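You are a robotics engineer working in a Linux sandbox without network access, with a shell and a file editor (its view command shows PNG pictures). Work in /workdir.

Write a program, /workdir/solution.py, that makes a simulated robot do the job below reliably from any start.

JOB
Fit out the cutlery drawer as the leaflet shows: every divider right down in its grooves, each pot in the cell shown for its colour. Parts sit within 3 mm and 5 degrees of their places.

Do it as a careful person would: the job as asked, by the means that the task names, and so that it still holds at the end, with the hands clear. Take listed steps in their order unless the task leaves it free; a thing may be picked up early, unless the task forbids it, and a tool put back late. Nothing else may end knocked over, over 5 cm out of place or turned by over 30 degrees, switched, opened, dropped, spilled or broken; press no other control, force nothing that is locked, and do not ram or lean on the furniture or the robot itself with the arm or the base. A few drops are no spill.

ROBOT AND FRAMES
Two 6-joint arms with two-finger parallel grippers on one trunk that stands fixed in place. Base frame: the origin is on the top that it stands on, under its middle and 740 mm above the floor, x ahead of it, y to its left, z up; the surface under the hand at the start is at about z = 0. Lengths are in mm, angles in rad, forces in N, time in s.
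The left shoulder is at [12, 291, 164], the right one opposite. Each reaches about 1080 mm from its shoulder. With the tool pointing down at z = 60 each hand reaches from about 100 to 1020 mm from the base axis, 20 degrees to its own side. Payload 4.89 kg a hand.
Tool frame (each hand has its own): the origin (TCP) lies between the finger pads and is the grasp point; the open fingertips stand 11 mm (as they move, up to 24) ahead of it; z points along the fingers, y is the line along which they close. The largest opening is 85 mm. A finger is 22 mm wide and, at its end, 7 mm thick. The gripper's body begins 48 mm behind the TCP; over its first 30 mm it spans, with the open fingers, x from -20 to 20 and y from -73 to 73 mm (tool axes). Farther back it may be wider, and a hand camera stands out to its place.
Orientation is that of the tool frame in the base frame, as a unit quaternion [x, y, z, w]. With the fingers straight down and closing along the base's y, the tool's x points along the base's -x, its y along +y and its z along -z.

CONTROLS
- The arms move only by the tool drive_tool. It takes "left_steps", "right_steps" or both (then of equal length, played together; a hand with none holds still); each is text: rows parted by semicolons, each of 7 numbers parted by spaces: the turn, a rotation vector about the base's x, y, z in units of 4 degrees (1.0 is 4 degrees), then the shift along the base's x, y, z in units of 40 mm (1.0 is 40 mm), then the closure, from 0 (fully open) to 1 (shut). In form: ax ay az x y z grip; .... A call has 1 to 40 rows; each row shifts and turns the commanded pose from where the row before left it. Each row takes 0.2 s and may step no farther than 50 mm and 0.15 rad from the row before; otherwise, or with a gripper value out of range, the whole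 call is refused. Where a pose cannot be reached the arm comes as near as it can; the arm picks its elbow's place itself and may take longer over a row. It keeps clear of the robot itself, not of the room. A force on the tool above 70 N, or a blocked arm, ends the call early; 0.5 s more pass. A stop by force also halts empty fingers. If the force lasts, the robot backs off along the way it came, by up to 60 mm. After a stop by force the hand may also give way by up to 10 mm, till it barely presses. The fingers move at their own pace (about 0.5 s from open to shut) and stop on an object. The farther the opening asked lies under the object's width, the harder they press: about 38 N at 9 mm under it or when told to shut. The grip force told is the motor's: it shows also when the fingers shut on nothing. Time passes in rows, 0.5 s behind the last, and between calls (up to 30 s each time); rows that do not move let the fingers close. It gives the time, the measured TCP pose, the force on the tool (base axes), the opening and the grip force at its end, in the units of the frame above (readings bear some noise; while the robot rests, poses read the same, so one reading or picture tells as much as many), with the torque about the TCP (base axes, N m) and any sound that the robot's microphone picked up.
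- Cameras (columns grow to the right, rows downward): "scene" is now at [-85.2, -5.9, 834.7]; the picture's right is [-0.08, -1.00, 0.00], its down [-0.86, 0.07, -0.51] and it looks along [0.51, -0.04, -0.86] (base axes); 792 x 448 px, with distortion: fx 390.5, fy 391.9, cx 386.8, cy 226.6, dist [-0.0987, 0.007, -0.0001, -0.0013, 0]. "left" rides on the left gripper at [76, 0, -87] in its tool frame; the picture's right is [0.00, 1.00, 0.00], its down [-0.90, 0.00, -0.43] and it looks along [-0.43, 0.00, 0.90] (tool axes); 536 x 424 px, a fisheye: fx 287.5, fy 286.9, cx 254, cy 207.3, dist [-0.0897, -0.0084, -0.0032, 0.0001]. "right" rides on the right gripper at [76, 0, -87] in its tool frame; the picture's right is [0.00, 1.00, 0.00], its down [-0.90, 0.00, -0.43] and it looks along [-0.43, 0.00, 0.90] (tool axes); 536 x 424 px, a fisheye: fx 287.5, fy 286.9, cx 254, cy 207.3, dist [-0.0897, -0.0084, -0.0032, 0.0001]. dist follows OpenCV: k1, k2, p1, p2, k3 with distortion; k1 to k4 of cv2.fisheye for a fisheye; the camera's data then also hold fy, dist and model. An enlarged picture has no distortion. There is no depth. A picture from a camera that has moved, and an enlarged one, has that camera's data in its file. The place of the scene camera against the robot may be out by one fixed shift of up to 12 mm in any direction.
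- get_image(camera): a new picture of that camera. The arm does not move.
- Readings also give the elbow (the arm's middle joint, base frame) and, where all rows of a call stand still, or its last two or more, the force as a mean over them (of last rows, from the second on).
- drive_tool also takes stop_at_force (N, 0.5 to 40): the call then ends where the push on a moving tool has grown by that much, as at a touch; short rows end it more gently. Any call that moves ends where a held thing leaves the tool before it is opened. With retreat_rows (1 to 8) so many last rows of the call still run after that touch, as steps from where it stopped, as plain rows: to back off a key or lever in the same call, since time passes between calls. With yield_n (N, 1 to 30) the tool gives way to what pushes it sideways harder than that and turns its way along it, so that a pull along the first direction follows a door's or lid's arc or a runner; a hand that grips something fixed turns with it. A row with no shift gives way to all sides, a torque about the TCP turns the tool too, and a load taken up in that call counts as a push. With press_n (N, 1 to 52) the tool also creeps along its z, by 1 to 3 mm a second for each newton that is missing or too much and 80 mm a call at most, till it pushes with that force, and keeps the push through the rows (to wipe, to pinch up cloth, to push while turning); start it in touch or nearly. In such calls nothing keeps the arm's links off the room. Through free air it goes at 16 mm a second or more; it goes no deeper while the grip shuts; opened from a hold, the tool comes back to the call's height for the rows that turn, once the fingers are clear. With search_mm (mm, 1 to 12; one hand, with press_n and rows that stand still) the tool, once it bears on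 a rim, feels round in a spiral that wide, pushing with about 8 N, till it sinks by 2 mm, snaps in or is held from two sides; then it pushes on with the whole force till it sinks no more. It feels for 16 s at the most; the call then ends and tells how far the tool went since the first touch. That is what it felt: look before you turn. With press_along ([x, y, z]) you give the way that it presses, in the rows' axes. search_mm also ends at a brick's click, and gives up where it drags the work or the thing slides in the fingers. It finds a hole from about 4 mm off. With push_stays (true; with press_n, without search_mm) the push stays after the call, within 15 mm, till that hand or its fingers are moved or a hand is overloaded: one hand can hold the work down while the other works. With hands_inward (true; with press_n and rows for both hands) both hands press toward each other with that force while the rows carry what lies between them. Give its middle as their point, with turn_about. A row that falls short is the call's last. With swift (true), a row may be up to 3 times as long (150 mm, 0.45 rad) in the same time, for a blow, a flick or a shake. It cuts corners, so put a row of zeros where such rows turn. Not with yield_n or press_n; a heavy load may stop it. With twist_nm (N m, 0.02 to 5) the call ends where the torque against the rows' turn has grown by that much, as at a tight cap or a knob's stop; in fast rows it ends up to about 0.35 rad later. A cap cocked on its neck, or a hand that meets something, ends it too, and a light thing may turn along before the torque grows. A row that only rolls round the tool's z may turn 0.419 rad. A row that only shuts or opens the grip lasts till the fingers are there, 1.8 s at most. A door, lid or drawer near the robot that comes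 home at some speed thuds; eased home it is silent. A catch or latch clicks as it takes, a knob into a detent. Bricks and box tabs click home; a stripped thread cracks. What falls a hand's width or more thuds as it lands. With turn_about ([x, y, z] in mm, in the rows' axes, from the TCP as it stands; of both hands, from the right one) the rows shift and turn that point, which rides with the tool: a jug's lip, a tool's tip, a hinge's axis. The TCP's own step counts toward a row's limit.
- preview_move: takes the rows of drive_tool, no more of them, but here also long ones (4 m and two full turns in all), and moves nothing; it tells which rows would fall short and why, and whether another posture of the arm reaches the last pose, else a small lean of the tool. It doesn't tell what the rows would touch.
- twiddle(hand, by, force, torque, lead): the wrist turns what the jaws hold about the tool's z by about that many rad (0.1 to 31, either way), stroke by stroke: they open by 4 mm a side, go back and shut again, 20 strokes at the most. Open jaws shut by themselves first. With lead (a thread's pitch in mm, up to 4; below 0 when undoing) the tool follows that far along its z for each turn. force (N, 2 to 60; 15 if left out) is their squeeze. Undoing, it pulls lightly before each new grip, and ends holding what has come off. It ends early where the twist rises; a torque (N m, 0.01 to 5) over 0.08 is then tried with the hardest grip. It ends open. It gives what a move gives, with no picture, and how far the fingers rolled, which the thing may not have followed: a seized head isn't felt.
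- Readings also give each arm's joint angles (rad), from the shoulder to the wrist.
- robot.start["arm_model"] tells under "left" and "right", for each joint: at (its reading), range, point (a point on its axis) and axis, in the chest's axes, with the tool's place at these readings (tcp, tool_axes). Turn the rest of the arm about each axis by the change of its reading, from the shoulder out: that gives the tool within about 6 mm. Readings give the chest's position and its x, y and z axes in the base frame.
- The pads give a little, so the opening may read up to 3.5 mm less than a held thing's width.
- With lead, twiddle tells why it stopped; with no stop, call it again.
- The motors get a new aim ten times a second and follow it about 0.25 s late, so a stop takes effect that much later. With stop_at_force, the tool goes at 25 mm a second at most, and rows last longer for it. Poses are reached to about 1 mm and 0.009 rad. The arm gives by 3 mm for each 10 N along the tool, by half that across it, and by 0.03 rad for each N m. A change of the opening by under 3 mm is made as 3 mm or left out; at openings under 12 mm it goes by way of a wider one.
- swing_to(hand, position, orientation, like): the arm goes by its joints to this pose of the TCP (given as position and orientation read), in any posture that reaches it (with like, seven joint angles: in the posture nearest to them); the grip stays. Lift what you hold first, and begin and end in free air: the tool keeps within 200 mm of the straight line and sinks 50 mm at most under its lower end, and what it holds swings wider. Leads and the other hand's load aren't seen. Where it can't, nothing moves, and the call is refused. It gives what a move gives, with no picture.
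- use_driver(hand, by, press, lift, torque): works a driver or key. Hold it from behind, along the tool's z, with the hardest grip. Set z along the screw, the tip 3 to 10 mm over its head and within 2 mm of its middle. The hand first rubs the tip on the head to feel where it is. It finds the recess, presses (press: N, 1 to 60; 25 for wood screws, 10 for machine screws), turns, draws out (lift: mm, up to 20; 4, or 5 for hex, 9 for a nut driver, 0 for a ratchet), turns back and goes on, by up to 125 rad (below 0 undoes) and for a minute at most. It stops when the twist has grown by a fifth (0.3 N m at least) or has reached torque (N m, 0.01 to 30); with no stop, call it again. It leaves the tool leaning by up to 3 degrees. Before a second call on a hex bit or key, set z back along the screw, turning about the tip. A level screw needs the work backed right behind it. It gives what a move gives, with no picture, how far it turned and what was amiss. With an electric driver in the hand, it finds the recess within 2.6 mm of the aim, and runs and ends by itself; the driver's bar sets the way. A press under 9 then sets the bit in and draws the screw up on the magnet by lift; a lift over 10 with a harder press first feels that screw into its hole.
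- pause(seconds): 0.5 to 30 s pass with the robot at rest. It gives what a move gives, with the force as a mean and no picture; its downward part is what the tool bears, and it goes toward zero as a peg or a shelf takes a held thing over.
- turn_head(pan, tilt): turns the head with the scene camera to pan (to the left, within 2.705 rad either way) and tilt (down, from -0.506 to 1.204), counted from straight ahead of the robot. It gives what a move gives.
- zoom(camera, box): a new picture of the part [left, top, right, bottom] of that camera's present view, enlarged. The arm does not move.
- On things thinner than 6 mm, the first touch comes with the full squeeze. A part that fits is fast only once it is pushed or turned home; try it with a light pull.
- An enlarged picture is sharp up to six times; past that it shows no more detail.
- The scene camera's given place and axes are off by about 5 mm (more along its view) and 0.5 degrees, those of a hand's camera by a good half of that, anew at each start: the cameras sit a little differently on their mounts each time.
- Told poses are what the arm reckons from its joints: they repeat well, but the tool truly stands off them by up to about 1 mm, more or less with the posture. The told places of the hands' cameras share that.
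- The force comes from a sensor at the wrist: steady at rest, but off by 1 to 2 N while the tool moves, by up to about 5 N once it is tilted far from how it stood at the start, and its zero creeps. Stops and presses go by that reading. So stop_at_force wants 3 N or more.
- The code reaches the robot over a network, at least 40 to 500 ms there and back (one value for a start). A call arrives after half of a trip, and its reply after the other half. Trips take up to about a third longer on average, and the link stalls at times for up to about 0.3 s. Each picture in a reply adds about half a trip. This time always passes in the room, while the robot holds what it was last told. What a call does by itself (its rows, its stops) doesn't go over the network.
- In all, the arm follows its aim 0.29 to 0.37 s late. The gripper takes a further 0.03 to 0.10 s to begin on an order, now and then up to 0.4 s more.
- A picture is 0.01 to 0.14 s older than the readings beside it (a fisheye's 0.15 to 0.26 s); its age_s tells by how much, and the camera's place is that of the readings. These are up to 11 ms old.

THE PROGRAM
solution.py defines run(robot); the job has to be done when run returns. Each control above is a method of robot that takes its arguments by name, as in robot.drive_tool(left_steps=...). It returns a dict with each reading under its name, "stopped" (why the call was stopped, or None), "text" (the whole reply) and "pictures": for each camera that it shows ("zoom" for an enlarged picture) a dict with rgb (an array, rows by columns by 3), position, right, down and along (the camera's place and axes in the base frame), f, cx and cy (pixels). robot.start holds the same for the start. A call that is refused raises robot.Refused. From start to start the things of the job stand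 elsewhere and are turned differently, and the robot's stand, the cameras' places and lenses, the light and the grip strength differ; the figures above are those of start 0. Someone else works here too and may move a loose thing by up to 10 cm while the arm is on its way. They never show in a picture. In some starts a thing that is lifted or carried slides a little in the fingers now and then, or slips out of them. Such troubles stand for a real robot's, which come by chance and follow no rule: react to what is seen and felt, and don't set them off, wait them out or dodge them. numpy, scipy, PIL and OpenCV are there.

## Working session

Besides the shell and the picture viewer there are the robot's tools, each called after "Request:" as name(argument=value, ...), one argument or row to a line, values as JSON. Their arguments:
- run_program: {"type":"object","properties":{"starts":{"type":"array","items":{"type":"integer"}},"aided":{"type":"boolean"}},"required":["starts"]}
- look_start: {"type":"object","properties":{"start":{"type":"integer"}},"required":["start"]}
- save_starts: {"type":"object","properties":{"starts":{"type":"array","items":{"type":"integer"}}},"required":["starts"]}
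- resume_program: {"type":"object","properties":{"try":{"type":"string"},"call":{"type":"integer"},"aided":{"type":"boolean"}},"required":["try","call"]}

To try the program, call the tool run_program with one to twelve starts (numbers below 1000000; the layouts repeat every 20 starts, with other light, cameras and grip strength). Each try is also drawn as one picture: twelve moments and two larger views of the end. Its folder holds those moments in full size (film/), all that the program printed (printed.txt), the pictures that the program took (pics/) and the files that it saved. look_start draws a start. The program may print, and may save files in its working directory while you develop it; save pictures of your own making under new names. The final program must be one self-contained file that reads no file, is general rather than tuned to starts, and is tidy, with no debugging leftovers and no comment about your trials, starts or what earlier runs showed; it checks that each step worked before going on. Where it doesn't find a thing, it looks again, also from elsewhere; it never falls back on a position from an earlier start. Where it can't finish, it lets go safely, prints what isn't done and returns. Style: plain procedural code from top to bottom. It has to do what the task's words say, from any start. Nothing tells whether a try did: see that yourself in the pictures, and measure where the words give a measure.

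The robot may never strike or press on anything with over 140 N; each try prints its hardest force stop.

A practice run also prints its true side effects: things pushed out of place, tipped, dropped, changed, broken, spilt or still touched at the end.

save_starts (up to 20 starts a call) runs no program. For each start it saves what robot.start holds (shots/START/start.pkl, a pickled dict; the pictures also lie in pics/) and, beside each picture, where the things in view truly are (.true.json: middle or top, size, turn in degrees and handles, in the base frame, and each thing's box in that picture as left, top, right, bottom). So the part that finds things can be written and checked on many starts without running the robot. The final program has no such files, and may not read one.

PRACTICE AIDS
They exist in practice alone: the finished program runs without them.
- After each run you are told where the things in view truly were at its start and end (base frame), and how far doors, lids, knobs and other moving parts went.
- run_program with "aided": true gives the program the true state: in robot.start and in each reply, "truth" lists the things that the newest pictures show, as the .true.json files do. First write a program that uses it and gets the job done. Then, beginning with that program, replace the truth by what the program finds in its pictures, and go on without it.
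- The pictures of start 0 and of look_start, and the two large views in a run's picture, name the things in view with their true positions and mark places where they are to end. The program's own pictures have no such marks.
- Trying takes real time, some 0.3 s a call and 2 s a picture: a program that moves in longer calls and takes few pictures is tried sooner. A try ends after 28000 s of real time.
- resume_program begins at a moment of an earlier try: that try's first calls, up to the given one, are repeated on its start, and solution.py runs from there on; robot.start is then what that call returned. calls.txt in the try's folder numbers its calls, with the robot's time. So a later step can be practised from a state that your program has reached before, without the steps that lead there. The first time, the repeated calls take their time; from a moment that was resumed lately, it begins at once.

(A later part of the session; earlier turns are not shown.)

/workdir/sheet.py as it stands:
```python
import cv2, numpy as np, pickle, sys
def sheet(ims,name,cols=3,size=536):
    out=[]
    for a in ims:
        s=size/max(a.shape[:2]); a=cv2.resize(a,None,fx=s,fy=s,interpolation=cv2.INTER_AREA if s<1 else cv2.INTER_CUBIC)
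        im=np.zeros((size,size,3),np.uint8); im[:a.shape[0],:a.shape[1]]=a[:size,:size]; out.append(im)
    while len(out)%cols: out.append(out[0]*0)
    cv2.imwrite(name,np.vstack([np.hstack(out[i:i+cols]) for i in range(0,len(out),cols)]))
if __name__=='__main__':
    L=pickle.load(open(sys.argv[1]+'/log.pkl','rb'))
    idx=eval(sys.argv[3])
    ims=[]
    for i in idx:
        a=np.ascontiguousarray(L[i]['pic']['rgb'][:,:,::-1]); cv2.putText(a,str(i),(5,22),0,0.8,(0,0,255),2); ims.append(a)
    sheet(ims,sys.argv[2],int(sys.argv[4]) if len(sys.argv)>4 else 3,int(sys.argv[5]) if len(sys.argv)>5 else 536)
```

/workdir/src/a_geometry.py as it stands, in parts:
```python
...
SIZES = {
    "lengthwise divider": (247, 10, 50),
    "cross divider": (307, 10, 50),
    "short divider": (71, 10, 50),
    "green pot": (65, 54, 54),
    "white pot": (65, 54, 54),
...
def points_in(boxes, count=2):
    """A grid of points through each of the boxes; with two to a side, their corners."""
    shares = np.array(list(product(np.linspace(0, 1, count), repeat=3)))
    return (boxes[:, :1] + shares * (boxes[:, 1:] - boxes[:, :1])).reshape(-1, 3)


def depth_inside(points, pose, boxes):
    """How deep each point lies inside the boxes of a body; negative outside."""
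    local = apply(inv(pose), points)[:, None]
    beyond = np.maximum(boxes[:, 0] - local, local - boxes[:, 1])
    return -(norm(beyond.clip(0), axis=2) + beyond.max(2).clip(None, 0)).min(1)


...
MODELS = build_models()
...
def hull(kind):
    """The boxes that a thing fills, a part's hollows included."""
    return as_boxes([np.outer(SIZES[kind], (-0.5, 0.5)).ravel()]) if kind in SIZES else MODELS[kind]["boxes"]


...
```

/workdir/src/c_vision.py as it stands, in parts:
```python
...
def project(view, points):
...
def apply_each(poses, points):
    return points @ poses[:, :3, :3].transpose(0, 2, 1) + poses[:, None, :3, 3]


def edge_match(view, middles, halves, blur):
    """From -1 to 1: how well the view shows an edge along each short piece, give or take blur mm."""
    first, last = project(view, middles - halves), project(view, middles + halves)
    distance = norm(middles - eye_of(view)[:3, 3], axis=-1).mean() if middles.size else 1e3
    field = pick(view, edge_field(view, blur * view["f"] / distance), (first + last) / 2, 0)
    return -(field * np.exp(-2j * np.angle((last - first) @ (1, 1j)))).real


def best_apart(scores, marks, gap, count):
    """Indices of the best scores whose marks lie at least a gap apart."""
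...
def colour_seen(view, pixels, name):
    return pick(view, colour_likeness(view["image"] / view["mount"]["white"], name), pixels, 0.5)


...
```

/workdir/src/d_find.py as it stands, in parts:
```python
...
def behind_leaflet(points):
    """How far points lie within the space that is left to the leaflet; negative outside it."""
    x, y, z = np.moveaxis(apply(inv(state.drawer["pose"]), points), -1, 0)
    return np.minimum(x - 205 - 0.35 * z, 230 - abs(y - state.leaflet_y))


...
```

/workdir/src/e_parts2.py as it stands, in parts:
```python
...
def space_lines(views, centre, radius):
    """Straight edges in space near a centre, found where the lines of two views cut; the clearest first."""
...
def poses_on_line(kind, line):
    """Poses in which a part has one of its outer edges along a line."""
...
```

```bash
cd /workdir; cat src/e_parts.py src/e_parts2.py; cat wrap.py
```

```text
# ---------------------------------------------------------------- finding parts

def colour_match(views, thing, others):
    """How much of a part's sides shows in its own colour."""
    sides = [(x, y, z) for x, y, z in product(np.linspace(-0.42, 0.42, 7), (-0.35, 0, 0.35), (-0.2, 0.1, 0.4))
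             if y or abs(x) > 0.4]
    points = apply(thing["pose"], np.array(sides) * SIZES[thing["kind"]])
    likeness = [0.5]
    for view in views:
        colours = sample(view, project(view, points[None]))[0] / view["mount"]["white"]
        likeness.extend(colour_likeness(colours, MODELS[thing["kind"]]["colour"])[in_sight(view, points, others)])
    return np.mean(likeness)


def merit_of(views, fit, others):
    return fit["support"] * min(1, colour_match(views, fit, others) / 0.7)


def fit_near(views, kind, pose, others):
    """Fit a part that rests roughly at a pose."""
    if "pot" in kind:
        top, shifts, tilts = frame((0, 0, 27)), (-3, 0, 3), (-16, -8, 0, 8, 16)
        trials = [(np.array(variations(pose @ top, shifts, shifts, (-7, 0, 7), tilt, tilt, (-5, 0, 5))) @ inv(top),
                   (5, 5, 5, doubt, doubt, 5), cost) for tilt, doubt, cost in (([0], 0.3, 0), (tilts, 5, 0.03))]
    else:
        slides = np.arange(-0.25, 0.25, 2 / SIZES[kind][0]) * SIZES[kind][0]
        trials = [(variations(pose, slides, range(-12, 13, 2), [0], [0], [0], [0]), (5, 5, 0.5, 0.3, 0.1, 3), 0)]
    fits = []
    for guesses, spread, cost in trials:
        fit = best_fit(views, kind, guesses, spread, 2.2, others, 2 if "pot" in kind else 4)
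        fits.append(dict(fit, merit=merit_of(views, fit, others) - cost))
    return max(fits, key=lambda fit: fit["merit"])


def search_standing(views, kind, centre, radius, others):
    """Fits of parts of a kind that stand upright near a centre, on the board or, if pots, also beside it."""
    size, pot = np.array(SIZES[kind]), "pot" in kind
    rest = frame((*centre[:2], size[2] / 2 + (7 if pot else BOARD_TOP)))
    fits = []
    for posture in [rest @ half_turn for half_turn in HALF_TURNS[:2 if len(SYMMETRIES[kind]) == 1 else 1]]:
        peaks = sweep(views, kind, posture, radius, 3 if pot else 2)
        tried, taken = [], list(others)
        for score, pose in peaks:
            if score < 0.25 * peaks[0][0] or len(tried) == 7:
                break
            if (all(abs(apply(inv(other), pose[:3, 3]) / (size + 20)).max() > 0.2 for other in tried)
                    and not any(overlap({"kind": kind, "pose": pose}, other, 3) for other in taken)):
                tried.append(pose)
                fits.append(fit_near(views, kind, pose, others))
                taken += [fits[-1]] * int(fits[-1]["merit"] > 0.52)
    return fits


def overlap(thing, other, gap=0):
    """Whether the core of a part lies in another thing, or within a gap of it."""
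    core = np.array(list(product(np.linspace(-0.4, 0.4, 25), (-0.3, 0, 0.3), (-0.3, 0, 0.3)))) * SIZES[thing["kind"]]
    return depth_inside(apply(thing["pose"], core), other["pose"], hull(other["kind"])).max() > -gap


def keep_best(fits):
    kept = []
    for fit in sorted(fits, key=lambda fit: (fit["merit"] < LIKELY, -fit["evidence"])):
        if not any(overlap(fit, other) for other in kept):
            kept.append(fit)
    return kept


def picture_lines(view, centre, radius):
    """Straight edges that a view shows round a centre, as pairs of rays from the camera to their ends."""
    axis = np.arange(-radius, radius)
    pixels = project(view, np.stack([*np.meshgrid(axis, axis), np.zeros((len(axis),) * 2)], -1) + centre)
    image = 110 * np.log(sample(view, pixels) / 28 + 1) * in_picture(view, pixels)[..., None]
    found = [cv2.createLineSegmentDetector(quant=1.2).detect(image[..., colour].astype(np.uint8))[0] for colour in (0, 2)]
    ends = np.vstack([lines.reshape(-1, 2, 2) for lines in found if lines is not None] + [np.zeros((0, 2, 2))])
    ends = ends[norm(ends[:, 0] - ends[:, 1], axis=1) > 18]
    return np.pad(ends - radius, ((0, 0), (0, 0), (0, 1))) + centre - eye_of(view)[:3, 3]


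def space_lines(views, centre, radius):
    """Straight edges in space near a centre, found where the lines of two views cut; the clearest first."""
    sights = [(eye_of(view)[:3, 3], picture_lines(view, np.r_[centre[:2], 50], radius + 60)) for view in views]
    lines = []
    for (eye, rays), (other_eye, other_rays) in permutations(sights, 2):
        normals = np.cross(other_rays[:, 0], other_rays[:, 1])
        reach = (normals @ (other_eye - eye))[:, None] / (np.einsum("iek,jk->ije", rays, normals) + 1e-9)
        ends = (eye + reach[..., None] * rays[:, None]).reshape(-1, 2, 3)
        lines.append(ends[((ends[..., 2] > -3) & (ends[..., 2] < 140)).all(1)])
    lines = np.vstack(lines)
    ways = lines[:, 1:] - lines[:, :1]
    middles = lines[:, :1] + ways * np.linspace(0.1, 0.9, 6)[:, None]
    matches = np.sort([edge_match(view, middles, ways / 12, 0.7).mean(1) for view in views], axis=0)
    return lines, matches[-3] + 0.5 * matches.mean(0)


def poses_on_line(kind, line):
    """Poses in which a part has one of its outer edges along a line."""
    way, size = line[1] - line[0], np.array(SIZES[kind])
    along = frame(line.mean(0))
    along[:3, :3] = Rotation.align_vectors([way], [(1, 0, 0)])[0].as_matrix()
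    rolls = along @ ROLLS
    poses = {}
    for turn in CUBE_TURNS:
        length, width, height = np.round(abs(turn[:3, :3]) @ size)
        if length > max(norm(way) - 4, size[0] / 2):
            slides = np.linspace(-0.5, 0.5, 3 if length < 100 else 7) * (length - norm(way))
            poses[length, width] = [rolls @ frame((slide, width / 2, height / 2)) @ turn for slide in slides]
    return np.reshape(list(poses.values()), (-1, 4, 4))


def best_way_up(views, kind, guesses, spread, others):
    """The best fit among the ways in which a part can fill the same box."""
    size, turns = np.array(SIZES[kind]), []
    for turn in CUBE_TURNS:
        known = any(np.allclose(turn @ same, other) for same in SYMMETRIES[kind] for other in turns)
        turns += [turn] * (np.allclose(abs(turn[:3, :3]) @ size, size) and not known)
    fits = [best_fit(views, kind, np.array(guesses) @ turn, spread, 2.2, others, 2) for turn in turns]
    return max(fits, key=lambda fit: fit["evidence"])


def search_fallen(views, kind, centre, radius, others):
    """Fits of parts of a kind that lie any way up near a centre."""
    size, model = np.array(SIZES[kind]), MODELS[kind]
    corners = points_in(hull(kind))
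    lines, clearness = space_lines(views, centre, radius)
    lengths = norm(lines[:, 1] - lines[:, 0], axis=1)
    clearness[(lengths < size[0] / 6) | (lengths > size[0] + 4) | (behind_leaflet(lines.mean(1)) > 0)] = -np.inf
    chosen = best_apart(clearness, np.stack([lines.mean(1), abs(lines[:, 1] - lines[:, 0]) / 2], 1), 2.5, 250)
    poses = np.vstack([poses_on_line(kind, line) for line in lines[chosen]] + [frame(centre)[None]])
    lowest = apply_each(poses, corners)[..., 2].min(1)
    poses = poses[(lowest > -4) & (lowest < 90) & (norm(poses[:, :2, 3] - centre[:2], axis=1) < radius)]
    inner = apply_each(poses, corners * 0.6)
    tint = np.mean([colour_seen(view, project(view, inner), model["colour"]).mean(1) for view in views], axis=0)
    keep = np.flatnonzero(tint > 0.5)
    for other in others:
        keep = keep[depth_inside(inner[keep].reshape(-1, 3), other["pose"], hull(other["kind"])).reshape(-1, 8).max(1) < 1]
    poses, tint, inner = poses[keep], tint[keep], inner[keep]
    pieces = np.s_[::len(model["middles"]) // 60 + 1]
    middles, halves = apply_each(poses, model["middles"][pieces]), model["halves"][pieces] @ poses[:, :3, :3].transpose(0, 2, 1)
    match = sum(edge_match(view, middles, halves, 1.2) @ model["weights"][pieces] for view in views) * tint ** 2
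    outline = np.concatenate([poses[:, None, :3, 3], abs(poses[:, None, :3, :3]) @ size / 2], 1)
    fits, spread, slides = [], (5, 5, 5, 6, 6, 6), np.arange(-0.2, 0.2, 3 / size[0]) * size[0]
    for index in best_apart(match, outline, 6, 200):
        rivals = [fit["merit"] for fit in fits if overlap(fit, {"kind": kind, "pose": poses[index]})]
        if len(fits) < 36 and len(rivals) < 9 and max(rivals, default=0) < 0.7:
            fit = best_fit(views, kind, variations(poses[index], slides, [0], [0], [0], [0], [0]), spread, 2.2, others, 1)
            fits.append(dict(fit, merit=merit_of(views, fit, others)))
    polished = []
    for fit in keep_best(fits)[:4]:
        guesses = variations(fit["pose"], slides, (-3, 0, 3), (-3, 0, 3), (-8, 0, 8), [0], [0])
        best = best_way_up(views, kind, guesses, spread, others)
        polished.append(dict(best, merit=merit_of(views, best, others)))
    return polished


def hands_for(point):
    """Both hands, first the one on whose side of the drawer a point lies."""
    return sorted(SIDES, key=lambda hand: SIDES[hand] * (state.drawer["pose"][1, 3] - point[1]))


def best_merit(fits, kinds):
    return max((fit["merit"] for fit in fits if fit["kind"] in kinds), default=0)


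def survey(centre, kinds, wanted, thorough):
    """Look at a spot from three sides, and fit the parts of these kinds that stand there.

    In a thorough look, or where no wanted part stands, wanted parts are also sought lying any way up.
    """
    hand = hands_for(centre)[0]
    use(hand)
    set_opening(hand, 85)
    yaws = (-115, 0, 115) if split(hand, tool_pose(hand))[5] < 0 else (115, 0, -115)
    views = [look_from(hand, frame((*centre[:2], 0), (0, 0, yaw)) @ upright_tool((-25, 0, 240), 0)) for yaw in yaws]
    explain(views, fixtures())
    fits = [fit for kind in kinds for fit in search_standing(views, kind, centre, 200, fixtures())]
    if thorough or best_merit(fits, wanted) < SURE:
        park(hand)
        views.append(zoom_on(np.r_[centre[:2], 0] + list(product((-200, 200), (-200, 200), (0, 80)))))
        explain(views[-1:], fixtures())
        fits += [fit for kind in wanted for fit in search_fallen(views, kind, centre, 190, fixtures())]
    for fit in fits:
        fit["pose"] = max((fit["pose"] @ same for same in SYMMETRIES[fit["kind"]]), key=lambda pose: round(pose[2, 2], 3))
        fit["merit"] -= 0.07 * sum(norm(failed["part"]["pose"][:3, 3] - fit["pose"][:3, 3]) < 12 for failed in state.failed)
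    note("survey", centre, thorough, things=keep_best(fits), views=views)
    return fits


def find_loose(wanted):
    """Search for parts of the wanted kinds: where one went astray, beside the drawer, then all round it."""
    missing = [place["kind"] for place in state.places if not place["filled"]]
    is_long = SIZES[wanted[0]][0] > 100
    kinds = [kind for kind in SIZES if kind in missing and (SIZES[kind][0] > 100) == is_long]
    side = 1 if is_long else -1
    zones = [(-10, 285 * side), (80, 400 * side), (0, 0), (-200, 250 * side), (-10, -285 * side), (-200, -250 * side)]
    spots = [(state.astray, True)] * (state.astray is not None)
    spots += [(apply(state.drawer["pose"], (x, y, 0)), False) for x, y in zones]
    fits = state.loose
    for centre, thorough in spots:
        fits = keep_best(fits + survey(centre, kinds, wanted, thorough))
        if best_merit(fits, wanted) >= SURE:
            break
    state.loose, state.astray = [], None
    for fit in fits:
        if fit["merit"] > LIKELY and fit["kind"] in missing:
            missing.remove(fit["kind"])
            state.loose.append(fit)
    if not best_merit(state.loose, wanted):
        raise Mishap(f"no {' or '.join(wanted)} was found")


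# ======== dev wrapper ========
import pickle, time, traceback
_log = open("log.txt", "w"); _notes = []; _t0 = time.process_time()
np.set_printoptions(legacy="1.25", precision=2, suppress=True, linewidth=250)
_truth = [None]
def _err(fit):
    T = _truth[0]
    if not T: return ""
    T = T["things"] if isinstance(T, dict) else T
    c = [t for t in T if t["name"] == fit["kind"]]
    if not c: return "no truth"
    p = fit["pose"]; t = min(c, key=lambda t: norm(t["centre"] - p[:3, 3]))
    return "err %s true yaw %s tilt %s" % ((p[:3, 3] - t["centre"]).round(1), t["yaw"], t["tilt"])
def _slim(v):
    d = {k: x for k, x in v.items() if k not in ("image", "rgb", "unexplained")}
    d["mount"] = dict(v["mount"]); d["jpg"] = cv2.imencode(".jpg", v["rgb"], [1, 96, cv2.IMWRITE_JPEG_SAMPLING_FACTOR, cv2.IMWRITE_JPEG_SAMPLING_FACTOR_444])[1]
    return d
def note(tag, *a, things=(), views=(), hand=None):
    print("[%d] %s t=%.0f call %d cpu %.0f:" % (len(_notes), tag, state.reading["time"], _Spy.n, time.process_time() - _t0), *a, file=_log)
    for f in things:
        p = f["pose"]
        print("     ", f["kind"][:6], p[:3, 3].round(1), "yaw %.1f tilt %.1f" % (np.degrees(np.arctan2(p[1, 0], p[0, 0])), np.degrees(np.arccos(min(1, p[2, 2])))),
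              *["%s %.2f" % (k, f[k]) for k in ("support", "colour", "merit") if k in f], _err(f), file=_log)
    _log.flush()
    _notes.append(dict(tag=tag, things=[dict(t) for t in things], views=[_slim(v) for v in views], truth=_truth[0],
                       drawer=dict(getattr(state, "drawer", {})), places=[dict(p) for p in state.places], astray=state.astray, leaflet_y=getattr(state, "leaflet_y", None), loose=[dict(t) for t in state.loose], held=dict(state.held),
                       tools={h: tool_pose(h) for h in SIDES}))
    pickle.dump({k: v for k, v in vars(state).items() if k not in ("robot", "reading", "scene")}, open("state%04d.pkl" % _Spy.n, "wb")) if tag in ("grip", "mishap", "survey") else 0
class _Spy:
    n = 0
    def __init__(s, r): s.r = r; s.start = r.start; s.Refused = r.Refused; _truth[0] = r.start.get("truth")
    def __getattr__(s, name):
        def call(**k):
            _Spy.n += 1
            r = getattr(s.r, name)(**k)
            if r.get("truth") and name in ("get_image", "zoom"):
                new = r["truth"]["things"] if isinstance(r["truth"], dict) else r["truth"]
                if name == "get_image" or not _truth[0]: _truth[0] = new
            if name == "drive_tool":
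                h = "left" if "left_steps" in k else "right"
                odd = [l for l in r["text"].split("\n") if "out of reach" in l or "sound" in l.lower() or "heard" in l]
                st = r["stopped"] or ""
                if odd or (st and "as much as was asked" not in st): print("   !", _Spy.n, r["time"], h, r[h + "_position"], r[h + "_width"], st[:160], [o[:200] for o in odd], file=_log)
            return r
        return call
_run = run
def run(robot):
    try: _run(_Spy(robot))
    except Exception:
        print(traceback.format_exc()[-250:]); print(traceback.format_exc(), file=_log)
    finally:
        print("end t=%.0f calls %d cpu %.0f placed %d" % (state.reading["time"], _Spy.n, time.process_time() - _t0, sum(p["filled"] for p in state.places)))
        _log.flush(); pickle.dump(_notes, open("notes.pkl", "wb"))
```

```bash
cd /workdir; cat src/f_job.py
```

```text
# ---------------------------------------------------------------- choosing a grip

def seating_grips(kind):
    """Ways to hold a part for seating it: the tool's pose in the part's frame, the width held and a cost."""
    length, width, height = SIZES[kind]
    ways = [(0, width, 0), (90, length, 0.5)] if "pot" in kind else [(0, width, 0)]
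    shifts = {"cross divider": (-30, 30, -52, 52), "lengthwise divider": (0, -15, 15, 35, -62)}.get(kind, (0, -10, 10))
    depths = (20, 13) if "pot" in kind else (30, 22, 14, 7)
    leans = (0, -15, 15) if length > 100 else (0, -15, 15, -28, 28, -40, 40)
    return [{"kind": kind, "width": across,
             "cost": cost + abs(lean) / 8 + abs(shift) / 20 + (depths[0] - depth) / 8,
             "pose": frame((0, 0, height / 2 - depth), (0, 0, yaw)) @ frame((shift, 0, 0), (0, 180 + lean, 0))
             @ frame((0, 0, -fingertip(across)), (0, 0, roll))}
            for (yaw, across, cost), shift, depth, lean, roll in product(ways, shifts, depths, leans, (0, 180))]


def other_grips(part):
    """Ways to pick up a part by any two opposite faces; they cost more where the pads hold less."""
    kind = part["kind"]
    pad = np.array(list(product(np.linspace(-9, 9, 4), [0], np.arange(-29, 0, 2))))
    palm = np.array(list(product(range(-20, 21, 10), [0], [-48])))
    grips = []
    for turn in CUBE_TURNS:
        half = abs(turn[:3, :3].T) @ SIZES[kind] / 2
        if half[1] > 38 or (part["pose"] @ turn)[2, 2] > -0.3:
            continue
        on_opening = ("pot" in kind) * abs(turn[:3, 1]) @ (0, 1, 4)
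        shifts = np.linspace(-1, 1, 2 * int(half[0] / 12) + 1) * (half[0] - 9)
        depths = [depth for depth in (5, 8.5, 14, 22, 30) if depth < 2 * half[2]]
        for shift, depth, lean in product(shifts, depths, range(-45, 46, 15)):
            tip = frame((shift, 0, depth - half[2]), (0, lean, 0))
            held = apply(tip, pad)[(abs(apply(tip, pad)) < half).all(1)]
            slant = np.degrees(np.arccos(-(part["pose"] @ turn @ tip)[2, 2].clip(-1, 1)))
            if len(held) >= 8 and slant < 55 and not (abs(apply(tip, palm)) < half).all(1).any():
                lever = norm((part["pose"] @ turn)[:2, :3] @ held.mean(0))
                grips.append({"kind": kind, "width": 2 * half[1],
                              "cost": HANDOVER_COST + 24 / len(held) + (lever / 45) ** 2 + slant / 25 + on_opening,
                              "pose": turn @ tip @ frame((0, 0, -fingertip(2 * half[1])))})
    return grips


def around(part):
    """All known things but this part."""
    return fixtures() + [other for other in state.loose if other is not part]


def clearance(tool, openings, things, ground=BOARD_TOP):
    """The least gap between the gripper, at a pose and at these openings, and the things or the ground."""
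    boxes = np.vstack([gripper_boxes(opening) for opening in openings])
    points = np.vstack([apply(thing["pose"], MODELS[thing["kind"]]["middles"]) for thing in things])
    points = points[norm(points - tool[:3, 3], axis=1) < 150]
    corners = apply(tool, points_in(boxes))
    corners = corners[corners[:, 2] < 170]
    depths = [depth_inside(points, tool, boxes), ground - corners[:, 2], behind_leaflet(corners)]
    depths += [depth_inside(corners, thing["pose"], hull(thing["kind"])) for thing in things]
    return -np.concatenate(depths).max(initial=-30)


def pick_options(part):
    """The best grips that have room at a part, each with the opening to come with and a cost."""
    ground = min(BOARD_TOP, apply(part["pose"], points_in(hull(part["kind"])))[:, 2].min()) - 1
    options = []
    for grip in sorted(seating_grips(part["kind"]) + other_grips(part), key=lambda grip: grip["cost"]):
        tool = part["pose"] @ grip["pose"]
        if tool[2, 2] > -0.55 or sum(option["cost"] < grip["cost"] for option in options) > 24:
            continue
        costs = {}
        for opening in np.minimum(85, grip["width"] + np.array([18, 10, 4])):
            gap = clearance(tool, (opening, grip["width"]), around(part), ground)
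            if gap > 0:
                costs[opening] = 12 / (opening - grip["width"]) + max(0, 4 - gap) / 2
            if gap > 4:
                break
        if costs:
            opening = min(costs, key=costs.get)
            failures = sum(abs(twist_of(inv(tool) @ failed["tool"])).max() < 12 for failed in state.failed)
            options.append({"part": part, "grip": grip, "tool": tool, "opening": opening,
                            "cost": grip["cost"] + costs[opening] + 3 * failures})
    return options


def seats(grip, place):
    """The poses in the drawer at which a part in this grip can be seated, each with the tool's pose."""
    fall = POT_FALL * ("pot" in grip["kind"])
    for same in SYMMETRIES[grip["kind"]][:2]:
        tool = seated_at(place)["pose"] @ same @ grip["pose"]
        if tool[2, 2] < -0.7 and clearance(raised(tool, fall), [grip["width"] + 8], fixtures()) > 1:
            yield place["pose"] @ same, tool


def seat_target(hand, grip, place, way=()):
    """The pose in the drawer at which a hand, after that way, can seat a part in this grip; None if it can't."""
    start = split(hand, [tool_pose(hand), *way][-1])[5]
    for target, tool in sorted(seats(grip, place), key=lambda seat: abs(split(hand, seat[1])[5] - start)):
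        if reachable(hand, *way, raised(tool, 80), tool):
            return target
    return None


def gripper_gap(*grips):
    """The least gap between two grippers at one part while they come, shut, open and go."""
    bodies = []
    for grip in grips:
        boxes = np.vstack([gripper_boxes(grip["width"] + play) for play in (0, 18)])
        bodies.append((grip["pose"], points_in(boxes, 4), boxes - [(0, 0, 120), (0, 0, 0)]))
    return -max(depth_inside(apply(pose, points), other, swept).max()
                for (pose, points, _), (other, _, swept) in permutations(bodies))


def handover_plans(giver, grip, place):
    """Ways for the other hand to take over a part so as to seat it: both grips and the part's pose as they meet."""
    taker, pairs = other_hand(giver), []
    for same, second in product(SYMMETRIES[grip["kind"]], seating_grips(grip["kind"])):
        first = dict(grip, pose=same @ grip["pose"])
        angle = np.degrees(np.arccos(np.clip(first["pose"][:3, 2] @ second["pose"][:3, 2], -1, 1)))
        pairs += [(second["cost"] + max(0, angle - 100) / 20, first, second)] * int(angle > 55)
    roomy = ((first, second) for _, first, second in sorted(pairs, key=lambda pair: pair[0])
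             if gripper_gap(first, second) > 6
             and any(abs(wrist_turn(taker, tool)) < 160 for _, tool in seats(second, place)))
    for turn, (first, second) in product(((0, -15, 0), (0, -15, 28), (0, -15, -28), (0, -45, 0)), islice(roomy, 6)):
        giving, taking = first["pose"][:3, 2], second["pose"][:3, 2]
        facing = Rotation.align_vectors([(0, SIDES[taker], 0), (0, 0, -1)],
                                        [giving - taking, giving + taking - 0.05 * second["pose"][:3, 0]], (np.inf, 1))[0]
        meeting = frame(state.drawer["pose"][:3, 3] + (50, 0, 200), turn) @ frame(turn=facing.as_rotvec(degrees=True))
        if max(abs(wrist_turn(giver, meeting @ first["pose"])), abs(wrist_turn(taker, meeting @ second["pose"]))) < 150:
            yield first, second, meeting


def choose_pick(parts, places):
    """The hand, the option and the place for the best way to get one of these parts seated; None if there is none."""
    options = [option for part in parts for option in pick_options(part)]
    for hand in hands_for(parts[0]["pose"][:3, 3]):
        use(hand)
        for option in sorted(options, key=lambda option: option["cost"] + abs(wrist_turn(hand, option["tool"])) / 300
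                             + norm((option["part"]["pose"] - state.drawer["pose"])[:3, 3]) / 80
                             - 3 * option["part"]["merit"])[:30]:
            grip, tool = option["grip"], option["tool"]
            place = next(place for place in places if place["kind"] == grip["kind"])
            way = (approach(tool, 95), tool, at_height(tool, TRAVEL_HEIGHT))
            if reachable(hand, *way) and (seat_target(hand, grip, place, way) is not None
                                          or grip["cost"] > HANDOVER_COST and any(handover_plans(hand, grip, place))):
                note("grip", round(option["cost"], 1), hand, grip["width"], option["opening"], twist_of(inv(upright_tool((0, 0, 0), 0)) @ grip["pose"]), things=[option["part"]])
                return hand, option, place
    return None


# ---------------------------------------------------------------- taking a part

def close_on(hand, tool, grip):
    """Bring the open fingers to a pose and shut them on a part there."""
    kind, opening = grip["kind"], opening_of(hand)
    if feel_to(hand, approach(tool, 50), 8, 10):
        feel_to(hand, tool, 5, 3)
    if norm((tool - tool_pose(hand))[:3, 3]) > 3.5:
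        move(hand, approach(tool_pose(hand), 50))
        raise Mishap(f"the fingers met something beside a {kind}")
    set_opening(hand, grip["width"] - (4 if "pot" in kind else 10))
    if abs(opening_of(hand) - grip["width"]) > 2.5:
        note("width", opening_of(hand))
        set_opening(hand, opening)
        move(hand, approach(tool, 60))
        raise Mishap(f"the fingers did not close on a {kind}")


def take(hand, option):
    """Check from close by that a part is where it was seen, grip it and lift it."""
    part, grip = option["part"], option["grip"]
    kind, others, upness = part["kind"], around(part), abs(part["pose"][2, :3])
    state.astray = part["pose"][:3, 3]
    state.failed.append(option)
    state.loose = [other for other in state.loose if other is not part]
    travel(hand, approach(option["tool"], 95))
    set_opening(hand, option["opening"])
    view = look(hand)
    guesses = [frame((x, y, 0)) @ part["pose"] for x, y in product(range(-6, 7, 2), repeat=2)]
    seen = best_fit([view], kind, guesses, (*(2 - 1.5 * upness), *(0.4 + 1.6 * upness)), 2, others, 2)
    note("close look", colour_match([view], seen, others), twist_of(inv(part["pose"]) @ seen["pose"]), things=[seen], views=[view])
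    if seen["support"] < 0.45 or colour_match([view], seen, others) < 0.6:
        raise Mishap(f"a {kind} is no longer where it was seen")
    close_on(hand, seen["pose"] @ grip["pose"], grip)
    state.failed.pop()
    state.held[hand] = dict(grip, origin=seen["pose"])
    if not feel_to(hand, raised(tool_pose(hand), 25), 20):
        state.failed.append(option)
        release(hand)
        raise Mishap(f"a {kind} is stuck")
    state.astray = None


def release(hand):
    grip = state.held.pop(hand)
    set_opening(hand, grip["width"] + 14)
    move(hand, approach(tool_pose(hand), 50), 15)


def put_down(hand):
    """Set the held part down where it was taken, or else where the hand is."""
    grip = state.held[hand]
    with suppress(Mishap):
        use(hand)
        travel(hand, raised(grip["origin"] @ grip["pose"], 60))
    with suppress(Mishap):
        if hand in state.held:
            feel_to(hand, at_height(tool_pose(hand), 15))
            state.astray = tool_pose(hand)[:3, 3] if state.astray is None else state.astray
            release(hand)


def slid_poses(tool, grip):
    """Poses of a held part that has slid or swung between the pads, and how far a fit may stray from them."""
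    pitches = np.arange(-4, 5) * 250 / SIZES[grip["kind"]][0]
    guesses = np.array(variations(tool, range(-14, 15, 2), [0], range(-6, 17, 2), [0], pitches, [0])) @ inv(grip["pose"])
    across = abs(grip["pose"][:3, 1]) > 0.5
    return guesses, np.r_[np.where(across, 0.3, 4), np.where(across, 3, 0.15)]


def hand_over(giver, place):
    """Pass the held part to the other hand, unless a close look calls for another plan; give who holds it."""
    kind, taker = place["kind"], other_hand(giver)
    for first, second, meeting in islice(handover_plans(giver, state.held[giver], place), 12):
        if reachable(giver, meeting @ first["pose"]):
            travel(giver, meeting @ first["pose"])
            if reachable(taker, approach(meeting @ second["pose"], 110), meeting @ second["pose"]):
                break
    else:
        raise Mishap(f"a {kind} cannot be passed to the other hand")
    set_opening(taker, second["width"] + 18)
    travel(taker, approach(meeting @ second["pose"], 110))
    views = [look(giver), look(taker), zoom_on(apply(meeting, points_in(hull(kind))), 25)]
    guesses, spread = slid_poses(tool_pose(giver), first)
    seen = best_way_up(views, kind, guesses, spread + 1.5, [])
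    note("meeting", twist_of(inv(meeting) @ seen["pose"]), twist_of(first["pose"]), twist_of(second["pose"]), things=[seen], views=views)
    if seen["support"] < 0.4:
        raise Mishap(f"the held {kind} could not be made out")
    origin = first["origin"] @ state.held[giver]["pose"] @ inv(tool_pose(giver)) @ seen["pose"]
    state.held[giver] = dict(first, pose=inv(seen["pose"]) @ tool_pose(giver), origin=origin)
    tool = seen["pose"] @ second["pose"]
    if norm(turn_of(inv(meeting) @ seen["pose"])) > 30 or gripper_gap(state.held[giver], second) < 3:
        use(giver)
        return giver
    close_on(taker, tool, second)
    upright = frame(origin[:3, 3] * (1, 1, 0) + (0, 0, 45), (0, 0, turn_of(seated_at(place)["pose"])[2]))
    state.held[taker] = dict(second, origin=upright)
    release(giver)
    use(taker)
    note("handed", kind, views=[look("scene")])
    return taker


def drag_clear(part):
    """With the fingertips on its top, slide a part that leaves the fingers no room to where it has more."""
    def gaps(points):
        return np.min([-depth_inside(points, other["pose"], hull(other["kind"])) for other in around(part)], axis=0)

    pose, size = part["pose"], np.array(SIZES[part["kind"]])
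    body = apply(pose, points_in(hull(part["kind"]) * 0.96, 7)) + (0, 0, 2)
    above = body * (1, 1, 0) + (0, 0, body[:, 2].max() + 20)
    shifts = [apply(frame(turn=(0, 0, yaw)), (length, 0, 0)) for yaw in range(0, 360, 10) for length in (15, 30, 45)]
    shifts = [shift for shift in shifts if behind_leaflet(body + shift).max() < 0
              and min(gaps(body + share * shift).min() for share in (0.3, 0.6, 1)) > min(0, gaps(body).min()) - 1.5]
    shift = max(shifts or [np.array([-15, 0, 0])], key=lambda shift: np.sqrt(gaps(above + shift).clip(0, 35)).mean())
    up = abs(pose[2, :3]).argmax()
    spots = np.array(list(product((0, -0.25, 0.25), repeat=3)))
    spots[:, up] = 0.5 * np.sign(pose[2, up])
    tools = [upright_tool(top + (0, 0, fingertip(0)), yaw)
             for top in apply(pose, spots * size) for yaw in np.degrees(np.arctan2(pose[1, 0], pose[0, 0])) + np.arange(0, 360, 45)]
    hand = hands_for(pose[:3, 3])[0]
    use(hand)
    state.astray, state.loose = pose[:3, 3], [other for other in state.loose if other is not part]
    for tool in sorted(tools, key=lambda tool: -min(5, *[clearance(frame(share * shift) @ tool, [0], around(part)) for share in (0, 1)])):
        if reachable(hand, raised(tool, 70), tool):
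            note("drag", shift, clearance(tool, [0], around(part)), things=[part])
            state.failed.append({"part": part, "tool": tool})
            set_opening(hand, 0)
            travel(hand, raised(tool, 70))
            if not feel_to(hand, raised(tool, -6), 5, 3):
                move(hand, frame(shift) @ tool_pose(hand), 3, press_n=7)
            move(hand, raised(tool_pose(hand), 70))
            return


# ---------------------------------------------------------------- fitting a part

def track_drawer(views, others):
    """Follow the drawer, which stands loose and may have been moved."""
    pose, others, shifts = state.drawer["pose"], fixtures()[1:] + others, range(-8, 9, 4)
    spread = (3, 3, 0.05, 0.01, 0.01, 1)
    seen = best_fit(views, "drawer", variations(pose, shifts, shifts, [0], [0], [0], (-1.5, 0, 1.5)), spread, 2.5, others, 1)
    if seen["support"] < 0.55:
        pose = sweep([*views, look("scene")], "drawer", pose @ frame(turn=(0, 0, -90)), 130, 4)[0][1]
        seen = best_fit(views, "drawer", variations(pose, shifts, shifts, [0], [0], [0], (-1.5, 0, 1.5)), spread, 2.5)
        note("drawer moved", things=[seen], views=views)
    if seen["support"] < 0.4:
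        raise Mishap("the drawer could not be made out")
    state.drawer["pose"] = level_pose(seen["pose"])


def align_on_fixtures(views, others):
    for view in views:
        refine([view], fixtures(), [(view, np.eye(4), (1, 1, 1, 0.1, 0.1, 0.1))], (2, 1.2), others)


def drawer_views(hand, part):
    """Views of a part in or over the drawer, each aligned on the drawer.

    The hand's own camera and the scene camera both look along a lengthwise divider, so the
    other hand's camera looks at that from the side.
    """
    views = [look(hand), zoom_on(apply(part["pose"], MODELS[part["kind"]]["middles"]), 35)]
    if part["kind"] == "lengthwise divider":
        other = other_hand(hand)
        station = frame((30, 290 * SIDES[other], 215), (-38 * SIDES[other], 0, 0)) @ upright_tool((0, 0, 0), 0)
        views.append(look_from(other, state.drawer["pose"] @ station))
    track_drawer(views, [part])
    align_on_fixtures(views, [part])
    return views


def measure_held(hand):
    """Where the held part hangs, as seen against the drawer."""
    grip, part = state.held[hand], held_part(hand)
    views = drawer_views(hand, part)
    note("drawer seen", [round(rated([view], state.drawer, fixtures()[1:] + [part])["support"], 2) for view in views], *[twist_of(v["pose"]) for v in views])
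    offset = eye_of(views[0]) @ inv(views[0]["pose"]) @ inv(eye_of(views[0]))
    tool = inv(offset) @ tool_pose(hand)
    seen = best_fit(views, part["kind"], *slid_poses(tool, grip), 2, fixtures())
    if "pot" in part["kind"]:
        rolls = np.array(variations(seen["pose"] @ grip["pose"], [0], (-1, 0, 1), [0], range(-6, 7, 2), (-2, 0, 2), [0]))
        rolled = best_fit(views, part["kind"], rolls @ inv(grip["pose"]), (2, 2, 3, 2, 2, 1), 2, fixtures())
        note("rolled", seen["support"], rolled["support"], twist_of(inv(seen["pose"]) @ rolled["pose"]))
        seen = rolled if rolled["support"] > seen["support"] + 0.04 else seen
    note("held", [round(rated([view], seen, fixtures())["support"], 2) for view in views], twist_of(inv(tool @ inv(grip["pose"])) @ seen["pose"]), things=[seen], views=views, hand=hand)
    if seen["support"] < 0.4:
        raise Mishap(f"the held {part['kind']} could not be made out")
    state.held[hand] = dict(grip, pose=inv(seen["pose"]) @ tool)
    return seen["pose"]


def insert(hand, target):
    """Lower the held part into the drawer; where it meets something, lift it, look and aim anew."""
    grip = state.held[hand]
    kind = grip["kind"]
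    travel(hand, raised(state.drawer["pose"] @ target, 95) @ grip["pose"])
    feel_to(hand, raised(tool_pose(hand), -17))
    for aside, force in ((0, 5), (0, 7), (0.6, 9), (-0.6, 9), (1.2, 9), (-1.2, 9), (0, 12)):
        hold = inv(measure_held(hand)) @ tool_pose(hand)
        seat = state.drawer["pose"] @ target @ frame((0, aside, 0)) @ hold
        rim = raised(seat, WALL_HEIGHT + 4)
        move(hand, at_height(rim, tool_pose(hand)[2, 3]))
        feel_to(hand, rim)
        settle(hand, rim, SIZES[kind][0] / 2)
        note("settled", twist_of(inv(rim) @ tool_pose(hand)))
        feel_to(hand, at_height(tool_pose(hand), seat[2, 3] - 4), force)
        short_by = tool_pose(hand)[2, 3] - seat[2, 3]
        note("lowered", round(short_by, 1), twist_of(inv(rim) @ at_height(tool_pose(hand), rim[2, 3])), state.reading[hand + "_contact_force"], state.reading[hand + "_wrist_torque"])
        if short_by < (POT_FALL if "pot" in kind else 3):
            return
        move(hand, at_height(tool_pose(hand), rim[2, 3] + 15), 10)
    state.astray = seat[:3, 3]
    raise Mishap(f"a {kind} does not go into its place")


# ---------------------------------------------------------------- checking

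def judge(views, place):
    """Whether the views show a part right down in a place, and the best fit of one at any height there."""
    kind, target = place["kind"], seated_at(place)["pose"]
    others = [state.drawer] + [seated_at(other) for other in state.places if other["filled"] and other is not place]
    pitches = np.arange(-3, 4) * 250 / SIZES[kind][0]
    seen = best_fit(views, kind, variations(target, [0], [0], range(0, 61, 2), [0], pitches, [0]),
                    (1.5, 1, 3, 1, 2, 1), 2, others, 4)
    down = best_fit(views, kind, variations(target, (-1, 0, 1), (-1, 0, 1), [0], [0], [0], [0]),
                    (1, 1, 0.2, 0.2, 0.05, 1), 1.2, others, 2)
    note("seated", "%.2f %.2f %.2f" % (down["support"], seen["support"], colour_match(views, down, others)), kind, twist_of(inv(target) @ seen["pose"]))
    return down["support"] > max(0.55, seen["support"] - 0.06) and colour_match(views, down, others) > 0.6, seen


def press_down(hand, place):
    """Press on the top of a part in its place; tell whether it is felt to be right down."""
    length, width, height = SIZES[place["kind"]]
    gaps = []
    for along in (-0.36, 0.36) if length > 100 else (0,):
        top, opening = seated_at(place)["pose"] @ frame((along * length, 0, height / 2)), max(0, width - 15)
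        tools = [top @ upright_tool((0, 0, fingertip(opening)), yaw) for yaw in (0, 180)]
        tool = min(tools, key=lambda tool: abs(split(hand, tool)[5] - heading(hand, tool)))
        travel(hand, raised(tool, 70))
        set_opening(hand, opening)
        feel_to(hand, raised(tool, -7), 12)
        gaps.append(tool_pose(hand)[2, 3] - tool[2, 3])
        move(hand, raised(tool, 70))
    note("pressed", np.round(gaps, 1))
    return -4.5 < min(gaps) and max(gaps) < 1.5


def confirm(hand, place):
    """Check that a part sits in its place, by sight and in doubt by touch."""
    state.astray = seated_at(place)["pose"][:3, 3]
    travel(hand, upright_tool(state.astray + (0, 0, 145), split(hand, tool_pose(hand))[5]))
    views = drawer_views(hand, seated_at(place))
    is_down, seen = judge(views, place)
    note("inspect", twist_of(inv(seated_at(place)["pose"]) @ seen["pose"]), things=[seen], views=views)
    if not is_down and not (seen["support"] > 0.5 and press_down(hand, place)):
        raise Mishap(f"a {place['kind']} does not sit in its place")
    place["filled"], state.astray = True, None


def check_all(hand):
    """Look over the whole drawer once more, and check again each part that is in doubt."""
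    use(hand)
    set_opening(hand, 85)
    views = [look_from(hand, state.drawer["pose"] @ upright_tool(position, yaw)) for position, yaw in STATIONS]
    track_drawer(views, [])
    align_on_fixtures(views, [])
    note("final", views=views)
    for place in [place for place in state.places if not judge(views, place)[0]]:
        place["filled"] = False
        confirm(hand, place)


# ---------------------------------------------------------------- the job

def in_the_way(part):
    """Whether a loose part lies in or on the drawer, or aslant on something else."""
    corners = apply(inv(state.drawer["pose"]) @ part["pose"], points_in(hull(part["kind"]), 5))
    return (abs(corners[:, :2]) < (125, 155)).all(1).any() or abs(part["pose"][2, :3]).max() < 0.92


def fill_one(places):
    """Take one part to one of these places."""
    wanted = sorted({place["kind"] for place in places})
    if state.astray is not None or not best_merit(state.loose, wanted):
        find_loose(wanted)
    parts = [part for part in state.loose if part["kind"] in wanted]
    parts = [part for part in parts if in_the_way(part)] or parts
    choice = choose_pick(parts, places)
    if not choice:
        drag_clear(parts[0])
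        raise Mishap(f"a {parts[0]['kind']} left the fingers no room")
    hand, option, place = choice
    take(hand, option)
    for _ in range(4):
        target = seat_target(hand, state.held[hand], place)
        if target is not None:
            insert(hand, target)
            release(hand)
            confirm(hand, place)
            return
        hand = hand_over(hand, place)
    raise Mishap(f"a {place['kind']} could not be turned upright")


def get_ready():
    """Find the drawer, read the leaflet and correct the cameras' places."""
    for hand in SIDES:
        park(hand)
    find_drawer()
    calibrate_scene()
    state.places = read_leaflet()
    for hand in ("right", "left"):
        use(hand)
        calibrate_hand(hand)
    park("left")
    calibrate_scene()


def fit_out():
    """Fill the places in the order of the leaflet's steps, starting afresh after each mishap."""
    mishaps = 0
    while mishaps < 8:
        try:
            empty = [place for place in state.places if not place["filled"]]
            if not empty:
                check_all(state.hand)
                return
            fill_one([place for place in empty if place["step"] == empty[0]["step"]])
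            mishaps = 0
        except (Mishap, state.robot.Refused) as mishap:
            print(f"Trying again: {mishap}.")
            note("mishap", mishap, views=[look("scene")])
            mishaps += 1
            for hand in list(state.held):
                put_down(hand)
    raise Unfinished("too many attempts failed in a row")


def run(robot):
    vars(state).update(robot=robot, reading=robot.start, closure=dict.fromkeys(SIDES, 0), hand="left",
                       held={}, places=[], loose=[], failed=[], astray=None,
                       mounts={camera: {"pose": np.eye(4), "white": np.ones(3)} for camera in ("scene", *SIDES)})
    try:
        get_ready()
        fit_out()
        print("The drawer is fitted out.")
    except (Mishap, Unfinished, robot.Refused) as reason:
        missing = [place["kind"] for place in state.places if not place["filled"]]
        print(f"Not done: {reason}. Still to fit: {', '.join(missing) or 'not known'}.")
    for hand in SIDES:
        with suppress(Mishap, robot.Refused):
            park(hand)
```

```bash
cd /workdir; cat t19.py; cat dev.py; cat x_drop2.py; cat x_res.py; cat x_t.py; ls runs | tail -30
```

```text
from dev import *
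import tracemalloc
n=notes('028_start8')[27]; V=open_note(n); explain(V,fixtures()); c=np.array([371,269,0.])
for f in (lambda: search_standing(V[:3],'cross divider',c,200,fixtures()), lambda: space_lines(V,c,190), lambda: search_fallen(V,'lengthwise divider',c,190,fixtures()),lambda: search_fallen(V,'white pot',c,190,fixtures())):
    tracemalloc.start(); t=time.process_time(); r=f(); print(tracemalloc.get_traced_memory()[1]>>20,'MB %.0fs'%(time.process_time()-t),len(r[0])); tracemalloc.stop()
import pickle, glob, time, sys
src=''.join(open(f).read() for f in sorted(glob.glob('/workdir/src/[a-y]_*.py')))
exec(compile(src,'prog','exec'),globals())
if 'tool_pose' not in globals():
    def tool_pose(hand):
        pose=np.eye(4); pose[:3,:3]=Rotation.from_quat(state.reading[hand+'_orientation']).as_matrix(); pose[:3,3]=state.reading[hand+'_position']; return pose
    def opening_of(hand): return state.reading[hand+'_width']
from sheet import sheet
def note(*a,**k): pass
np.set_printoptions(precision=2,suppress=True,linewidth=200)
def fresh(): state.mounts={c:dict(pose=np.eye(4),white=np.ones(3,np.float32)) for c in ('scene','left','right')}
def load(s):
    d='runs/%s_start%d'%('011' if s<10 else '012',s)
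    L=pickle.load(open(d+'/log.pkl','rb')); T=pickle.load(open(d+'/truth.pkl','rb')); fresh(); V=[]
    for l in L:
        state.reading=l['r']; V.append(make_view(l['hand'],l['pic'])); V[-1]['truth']=l['truth']; V[-1]['cam']=l['hand']
    return V,T
def twist(p): return np.r_[p[:3,3],turn_of(p)]
def draw(view,things,scale=1,text=''):
    im=cv2.resize(np.ascontiguousarray(view['rgb'][:,:,::-1]),None,fx=scale,fy=scale,interpolation=cv2.INTER_CUBIC)
    for t in things:
        P=apply(t['pose'],MODELS[t['kind']]['middles']); P=P[in_sight(view,P,things)]
        for u in project(view,P): cv2.circle(im,tuple(np.round(((u+.5)*scale-.5)*16).astype(int)),14,(0,0,255) if t['kind']!='drawer' else (255,0,0),-1,cv2.LINE_AA,4)
    if text: cv2.putText(im,text,(5,22),0,0.7,(0,255,255),2)
    return im
def calibrated(s):
    V,T=load(s); m,D=pickle.load(open('cal.pkl','rb'))[s]; state.mounts=m; state.drawer=D; state.places=[]
    for v in V:
        for c in m:
            if v['mount'] is not m[c] and v['cam']==c: v['mount']=m[c]
    return V,T
def tilt_of(p): return np.degrees(np.arccos(np.clip(p[2,2],-1,1)))
def yaw_of(p): return np.degrees(np.arctan2(p[1,0],p[0,0]))
def err(fit,T):
    c=[t for t in T if t['name']==fit['kind']]; t=min(c,key=lambda t:norm(t['centre']-fit['pose'][:3,3]))
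    ty=t['yaw']+(90 if 'length' in t['name'] else 0)
    return np.r_[fit['pose'][:3,3]-t['centre'],(yaw_of(fit['pose'])-ty+(180 if 'length' in t['name'] else 90))%(360 if 'length' in t['name'] else 180)-(180 if 'length' in t['name'] else 90),tilt_of(fit['pose'])-t['tilt']]
def notes(run):
    N=pickle.load(open(glob.glob('/workdir/runs/'+run+'*')[0]+'/notes.pkl','rb')) if not run[-1].isdigit() or '_' not in run else pickle.load(open('/workdir/runs/'+run+'/notes.pkl','rb'))
    return N
def open_note(n):
    state.drawer=n['drawer']; state.places=n['places'] if 'places' in n else [dict(kind=k,pose=p,filled=True) for k,p in n['placed']]; state.loose=n['loose']
    for v in n['views']:
        v['rgb']=cv2.imdecode(v['jpg'],1); v['image']=cv2.GaussianBlur(v['rgb'].astype(np.float32),(0,0),0.7); v['unexplained']=np.ones(v['image'].shape[:2],np.float32)
    state.leaflet_y=n.get('leaflet_y') or [t['centre'][1]-state.drawer['pose'][1,3] for t in (n['truth'] or [])+[dict(name='leaflet',centre=[0,60+state.drawer['pose'][1,3]])] if 'leaflet' in t['name']][0]
    return n['views']


# ======== dev: drop parts on purpose ========
_rng = np.random.default_rng()
_drops = [0]
_take = take
def take(hand, option):
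    _take(hand, option)
    grip = state.held[hand]; kind = grip["kind"]
    done = sum(p["filled"] for p in state.places)
    if _drops[0] == done + 1 or _rng.random() > {"lengthwise divider": 0.3, "cross divider": 0.6}.get(kind, 0.4):
        return
    _drops[0] = done + 1
    place = next(p for p in state.places if p["kind"] == kind and not p["filled"])
    move(hand, at_height(tool_pose(hand), TRAVEL_HEIGHT))
    yaw = split(hand, tool_pose(hand))[5]
    goals = [at_height(seated_at(place)["pose"] @ same @ grip["pose"], TRAVEL_HEIGHT) for same in SYMMETRIES[kind][:2]]
    goal = min(goals, key=lambda g: abs(split(hand, g)[5] - yaw))
    way = way_between(hand, tool_pose(hand), goal, 28, 6.5)[:37]
    k = int(_rng.integers(0, max(1, len(way) - 1)))
    rows = rows_through(hand, way[:k + 3])[hand + "_steps"].split("; ")
    state.closure[hand] = float(1 - min(85, grip["width"] + 12) / 85)
    rows = rows[:k] + [r.rsplit(" ", 1)[0] + " %.3f" % state.closure[hand] for r in rows[k:]]
    del state.held[hand]
    state.reading = state.robot.drive_tool(**{hand + "_steps": "; ".join(rows)})
    state.astray = (way[min(k, len(way) - 1)] @ inv(grip["pose"]))[:3, 3]
    raise Mishap(f"DROPPED {kind} at {state.astray.round()}")


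# ======== dev: resume ========
def resume(robot, path):
    vars(state).update(pickle.load(open(path, "rb")), robot=robot)
    state.reading = robot.pause(seconds=0.5)
    look("scene")
def _run(robot):
    resume(robot, PATH)
    part = notes_part = pickle.load(open(PATH.rsplit("/", 1)[0] + "/notes.pkl", "rb"))[28]["things"][0]
    hand = "left"; use(hand); pose = part["pose"]
    up = abs(pose[2, :3]).argmax(); spot = np.zeros(3); spot[up] = 0.5 * np.sign(pose[2, up]); spot[2] = -0.1
    tool = upright_tool(apply(pose, spot * SIZES[part["kind"]]) + (0, 0, fingertip(0)), 90)
    print(clearance(tool, [0], fixtures()))
    set_opening(hand, 0); travel(hand, raised(tool, 70))
    print(feel_to(hand, raised(tool, -6), 5, 3), (tool_pose(hand) - tool)[:3, 3])
    for k in range(3):
        move(hand, frame((22, 0, 0)) @ tool_pose(hand), 3, press_n=7)
        print((tool_pose(hand) - tool)[:3, 3], state.reading[hand + "_contact_force"], state.reading["stopped"])
    move(hand, raised(tool_pose(hand), 140)); look(hand)
021_start46
021_start47
021_start48
022_start0
022_start1
022_start2
022_start3
022_start4
022_start5
022_start6
022_start7
022_start8
022_start9
023_start0
023_start1
023_start2
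023_start3
024_start2
025_start0
026_start0
027_start1
028_start10
028_start2
028_start4
028_start5
028_start6
028_start7
028_start8
028_start9
029_start10
```

```bash
cd /workdir; export OMP_NUM_THREADS=1 OPENBLAS_NUM_THREADS=1; python - <<'E'
s=open('src/e_parts2.py').read()
a=s.index('def search_fallen'); b=s.index('    outline = np.concatenate')
new='''def plausibility(views, kind, poses, others):
    """How well the views' edges and colours agree with a part at each of these poses; -inf where none can be."""
    model, match = MODELS[kind], np.full(len(poses), -np.inf)
    inner = apply_each(poses, 0.6 * points_in(hull(kind)))
    tint = np.mean([colour_seen(view, project(view, inner), model["colour"]).mean(1) for view in views], axis=0)
    keep = np.flatnonzero(tint > 0.5)
    for other in others:
        depths = depth_inside(inner[keep].reshape(-1, 3), other["pose"], hull(other["kind"]))
        keep = keep[depths.reshape(-1, 8).max(1) < 1]
    pieces = np.s_[::len(model["middles"]) // 60 + 1]
    middles = apply_each(poses[keep], model["middles"][pieces])
    halves = model["halves"][pieces] @ poses[keep, :3, :3].transpose(0, 2, 1)
    edges = sum(edge_match(view, middles, halves, 1.2) @ model["weights"][pieces] for view in views)
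    match[keep] = edges * tint[keep] ** 2
    return match


def search_fallen(views, kind, centre, radius, others):
    """Fits of parts of a kind that lie any way up near a centre."""
    size = np.array(SIZES[kind])
    lines, clearness = space_lines(views, centre, radius)
    lengths = norm(lines[:, 1] - lines[:, 0], axis=1)
    clearness[(lengths < size[0] / 6) | (lengths > size[0] + 4) | (behind_leaflet(lines.mean(1)) > 0)] = -np.inf
    chosen = best_apart(clearness, np.stack([lines.mean(1), abs(lines[:, 1] - lines[:, 0]) / 2], 1), 2.5, 250)
    poses = np.vstack([poses_on_line(kind, line) for line in lines[chosen]] + [np.zeros((0, 4, 4))])
    lowest = apply_each(poses, points_in(hull(kind)))[..., 2].min(1)
    poses = poses[(lowest > -4) & (lowest < 90) & (norm(poses[:, :2, 3] - centre[:2], axis=1) < radius)]
    if not len(poses):
        return []
    batches = np.array_split(poses, len(poses) // 4000 + 1)
    match = np.concatenate([plausibility(views, kind, batch, others) for batch in batches])
'''
open('src/e_parts2.py','w').write(s[:a]+new+s[b:])
E
python t19.py
```

```text
215 MB 10s 5
94 MB 1s 84368
110 MB 30s 5
94 MB 8s 5
```

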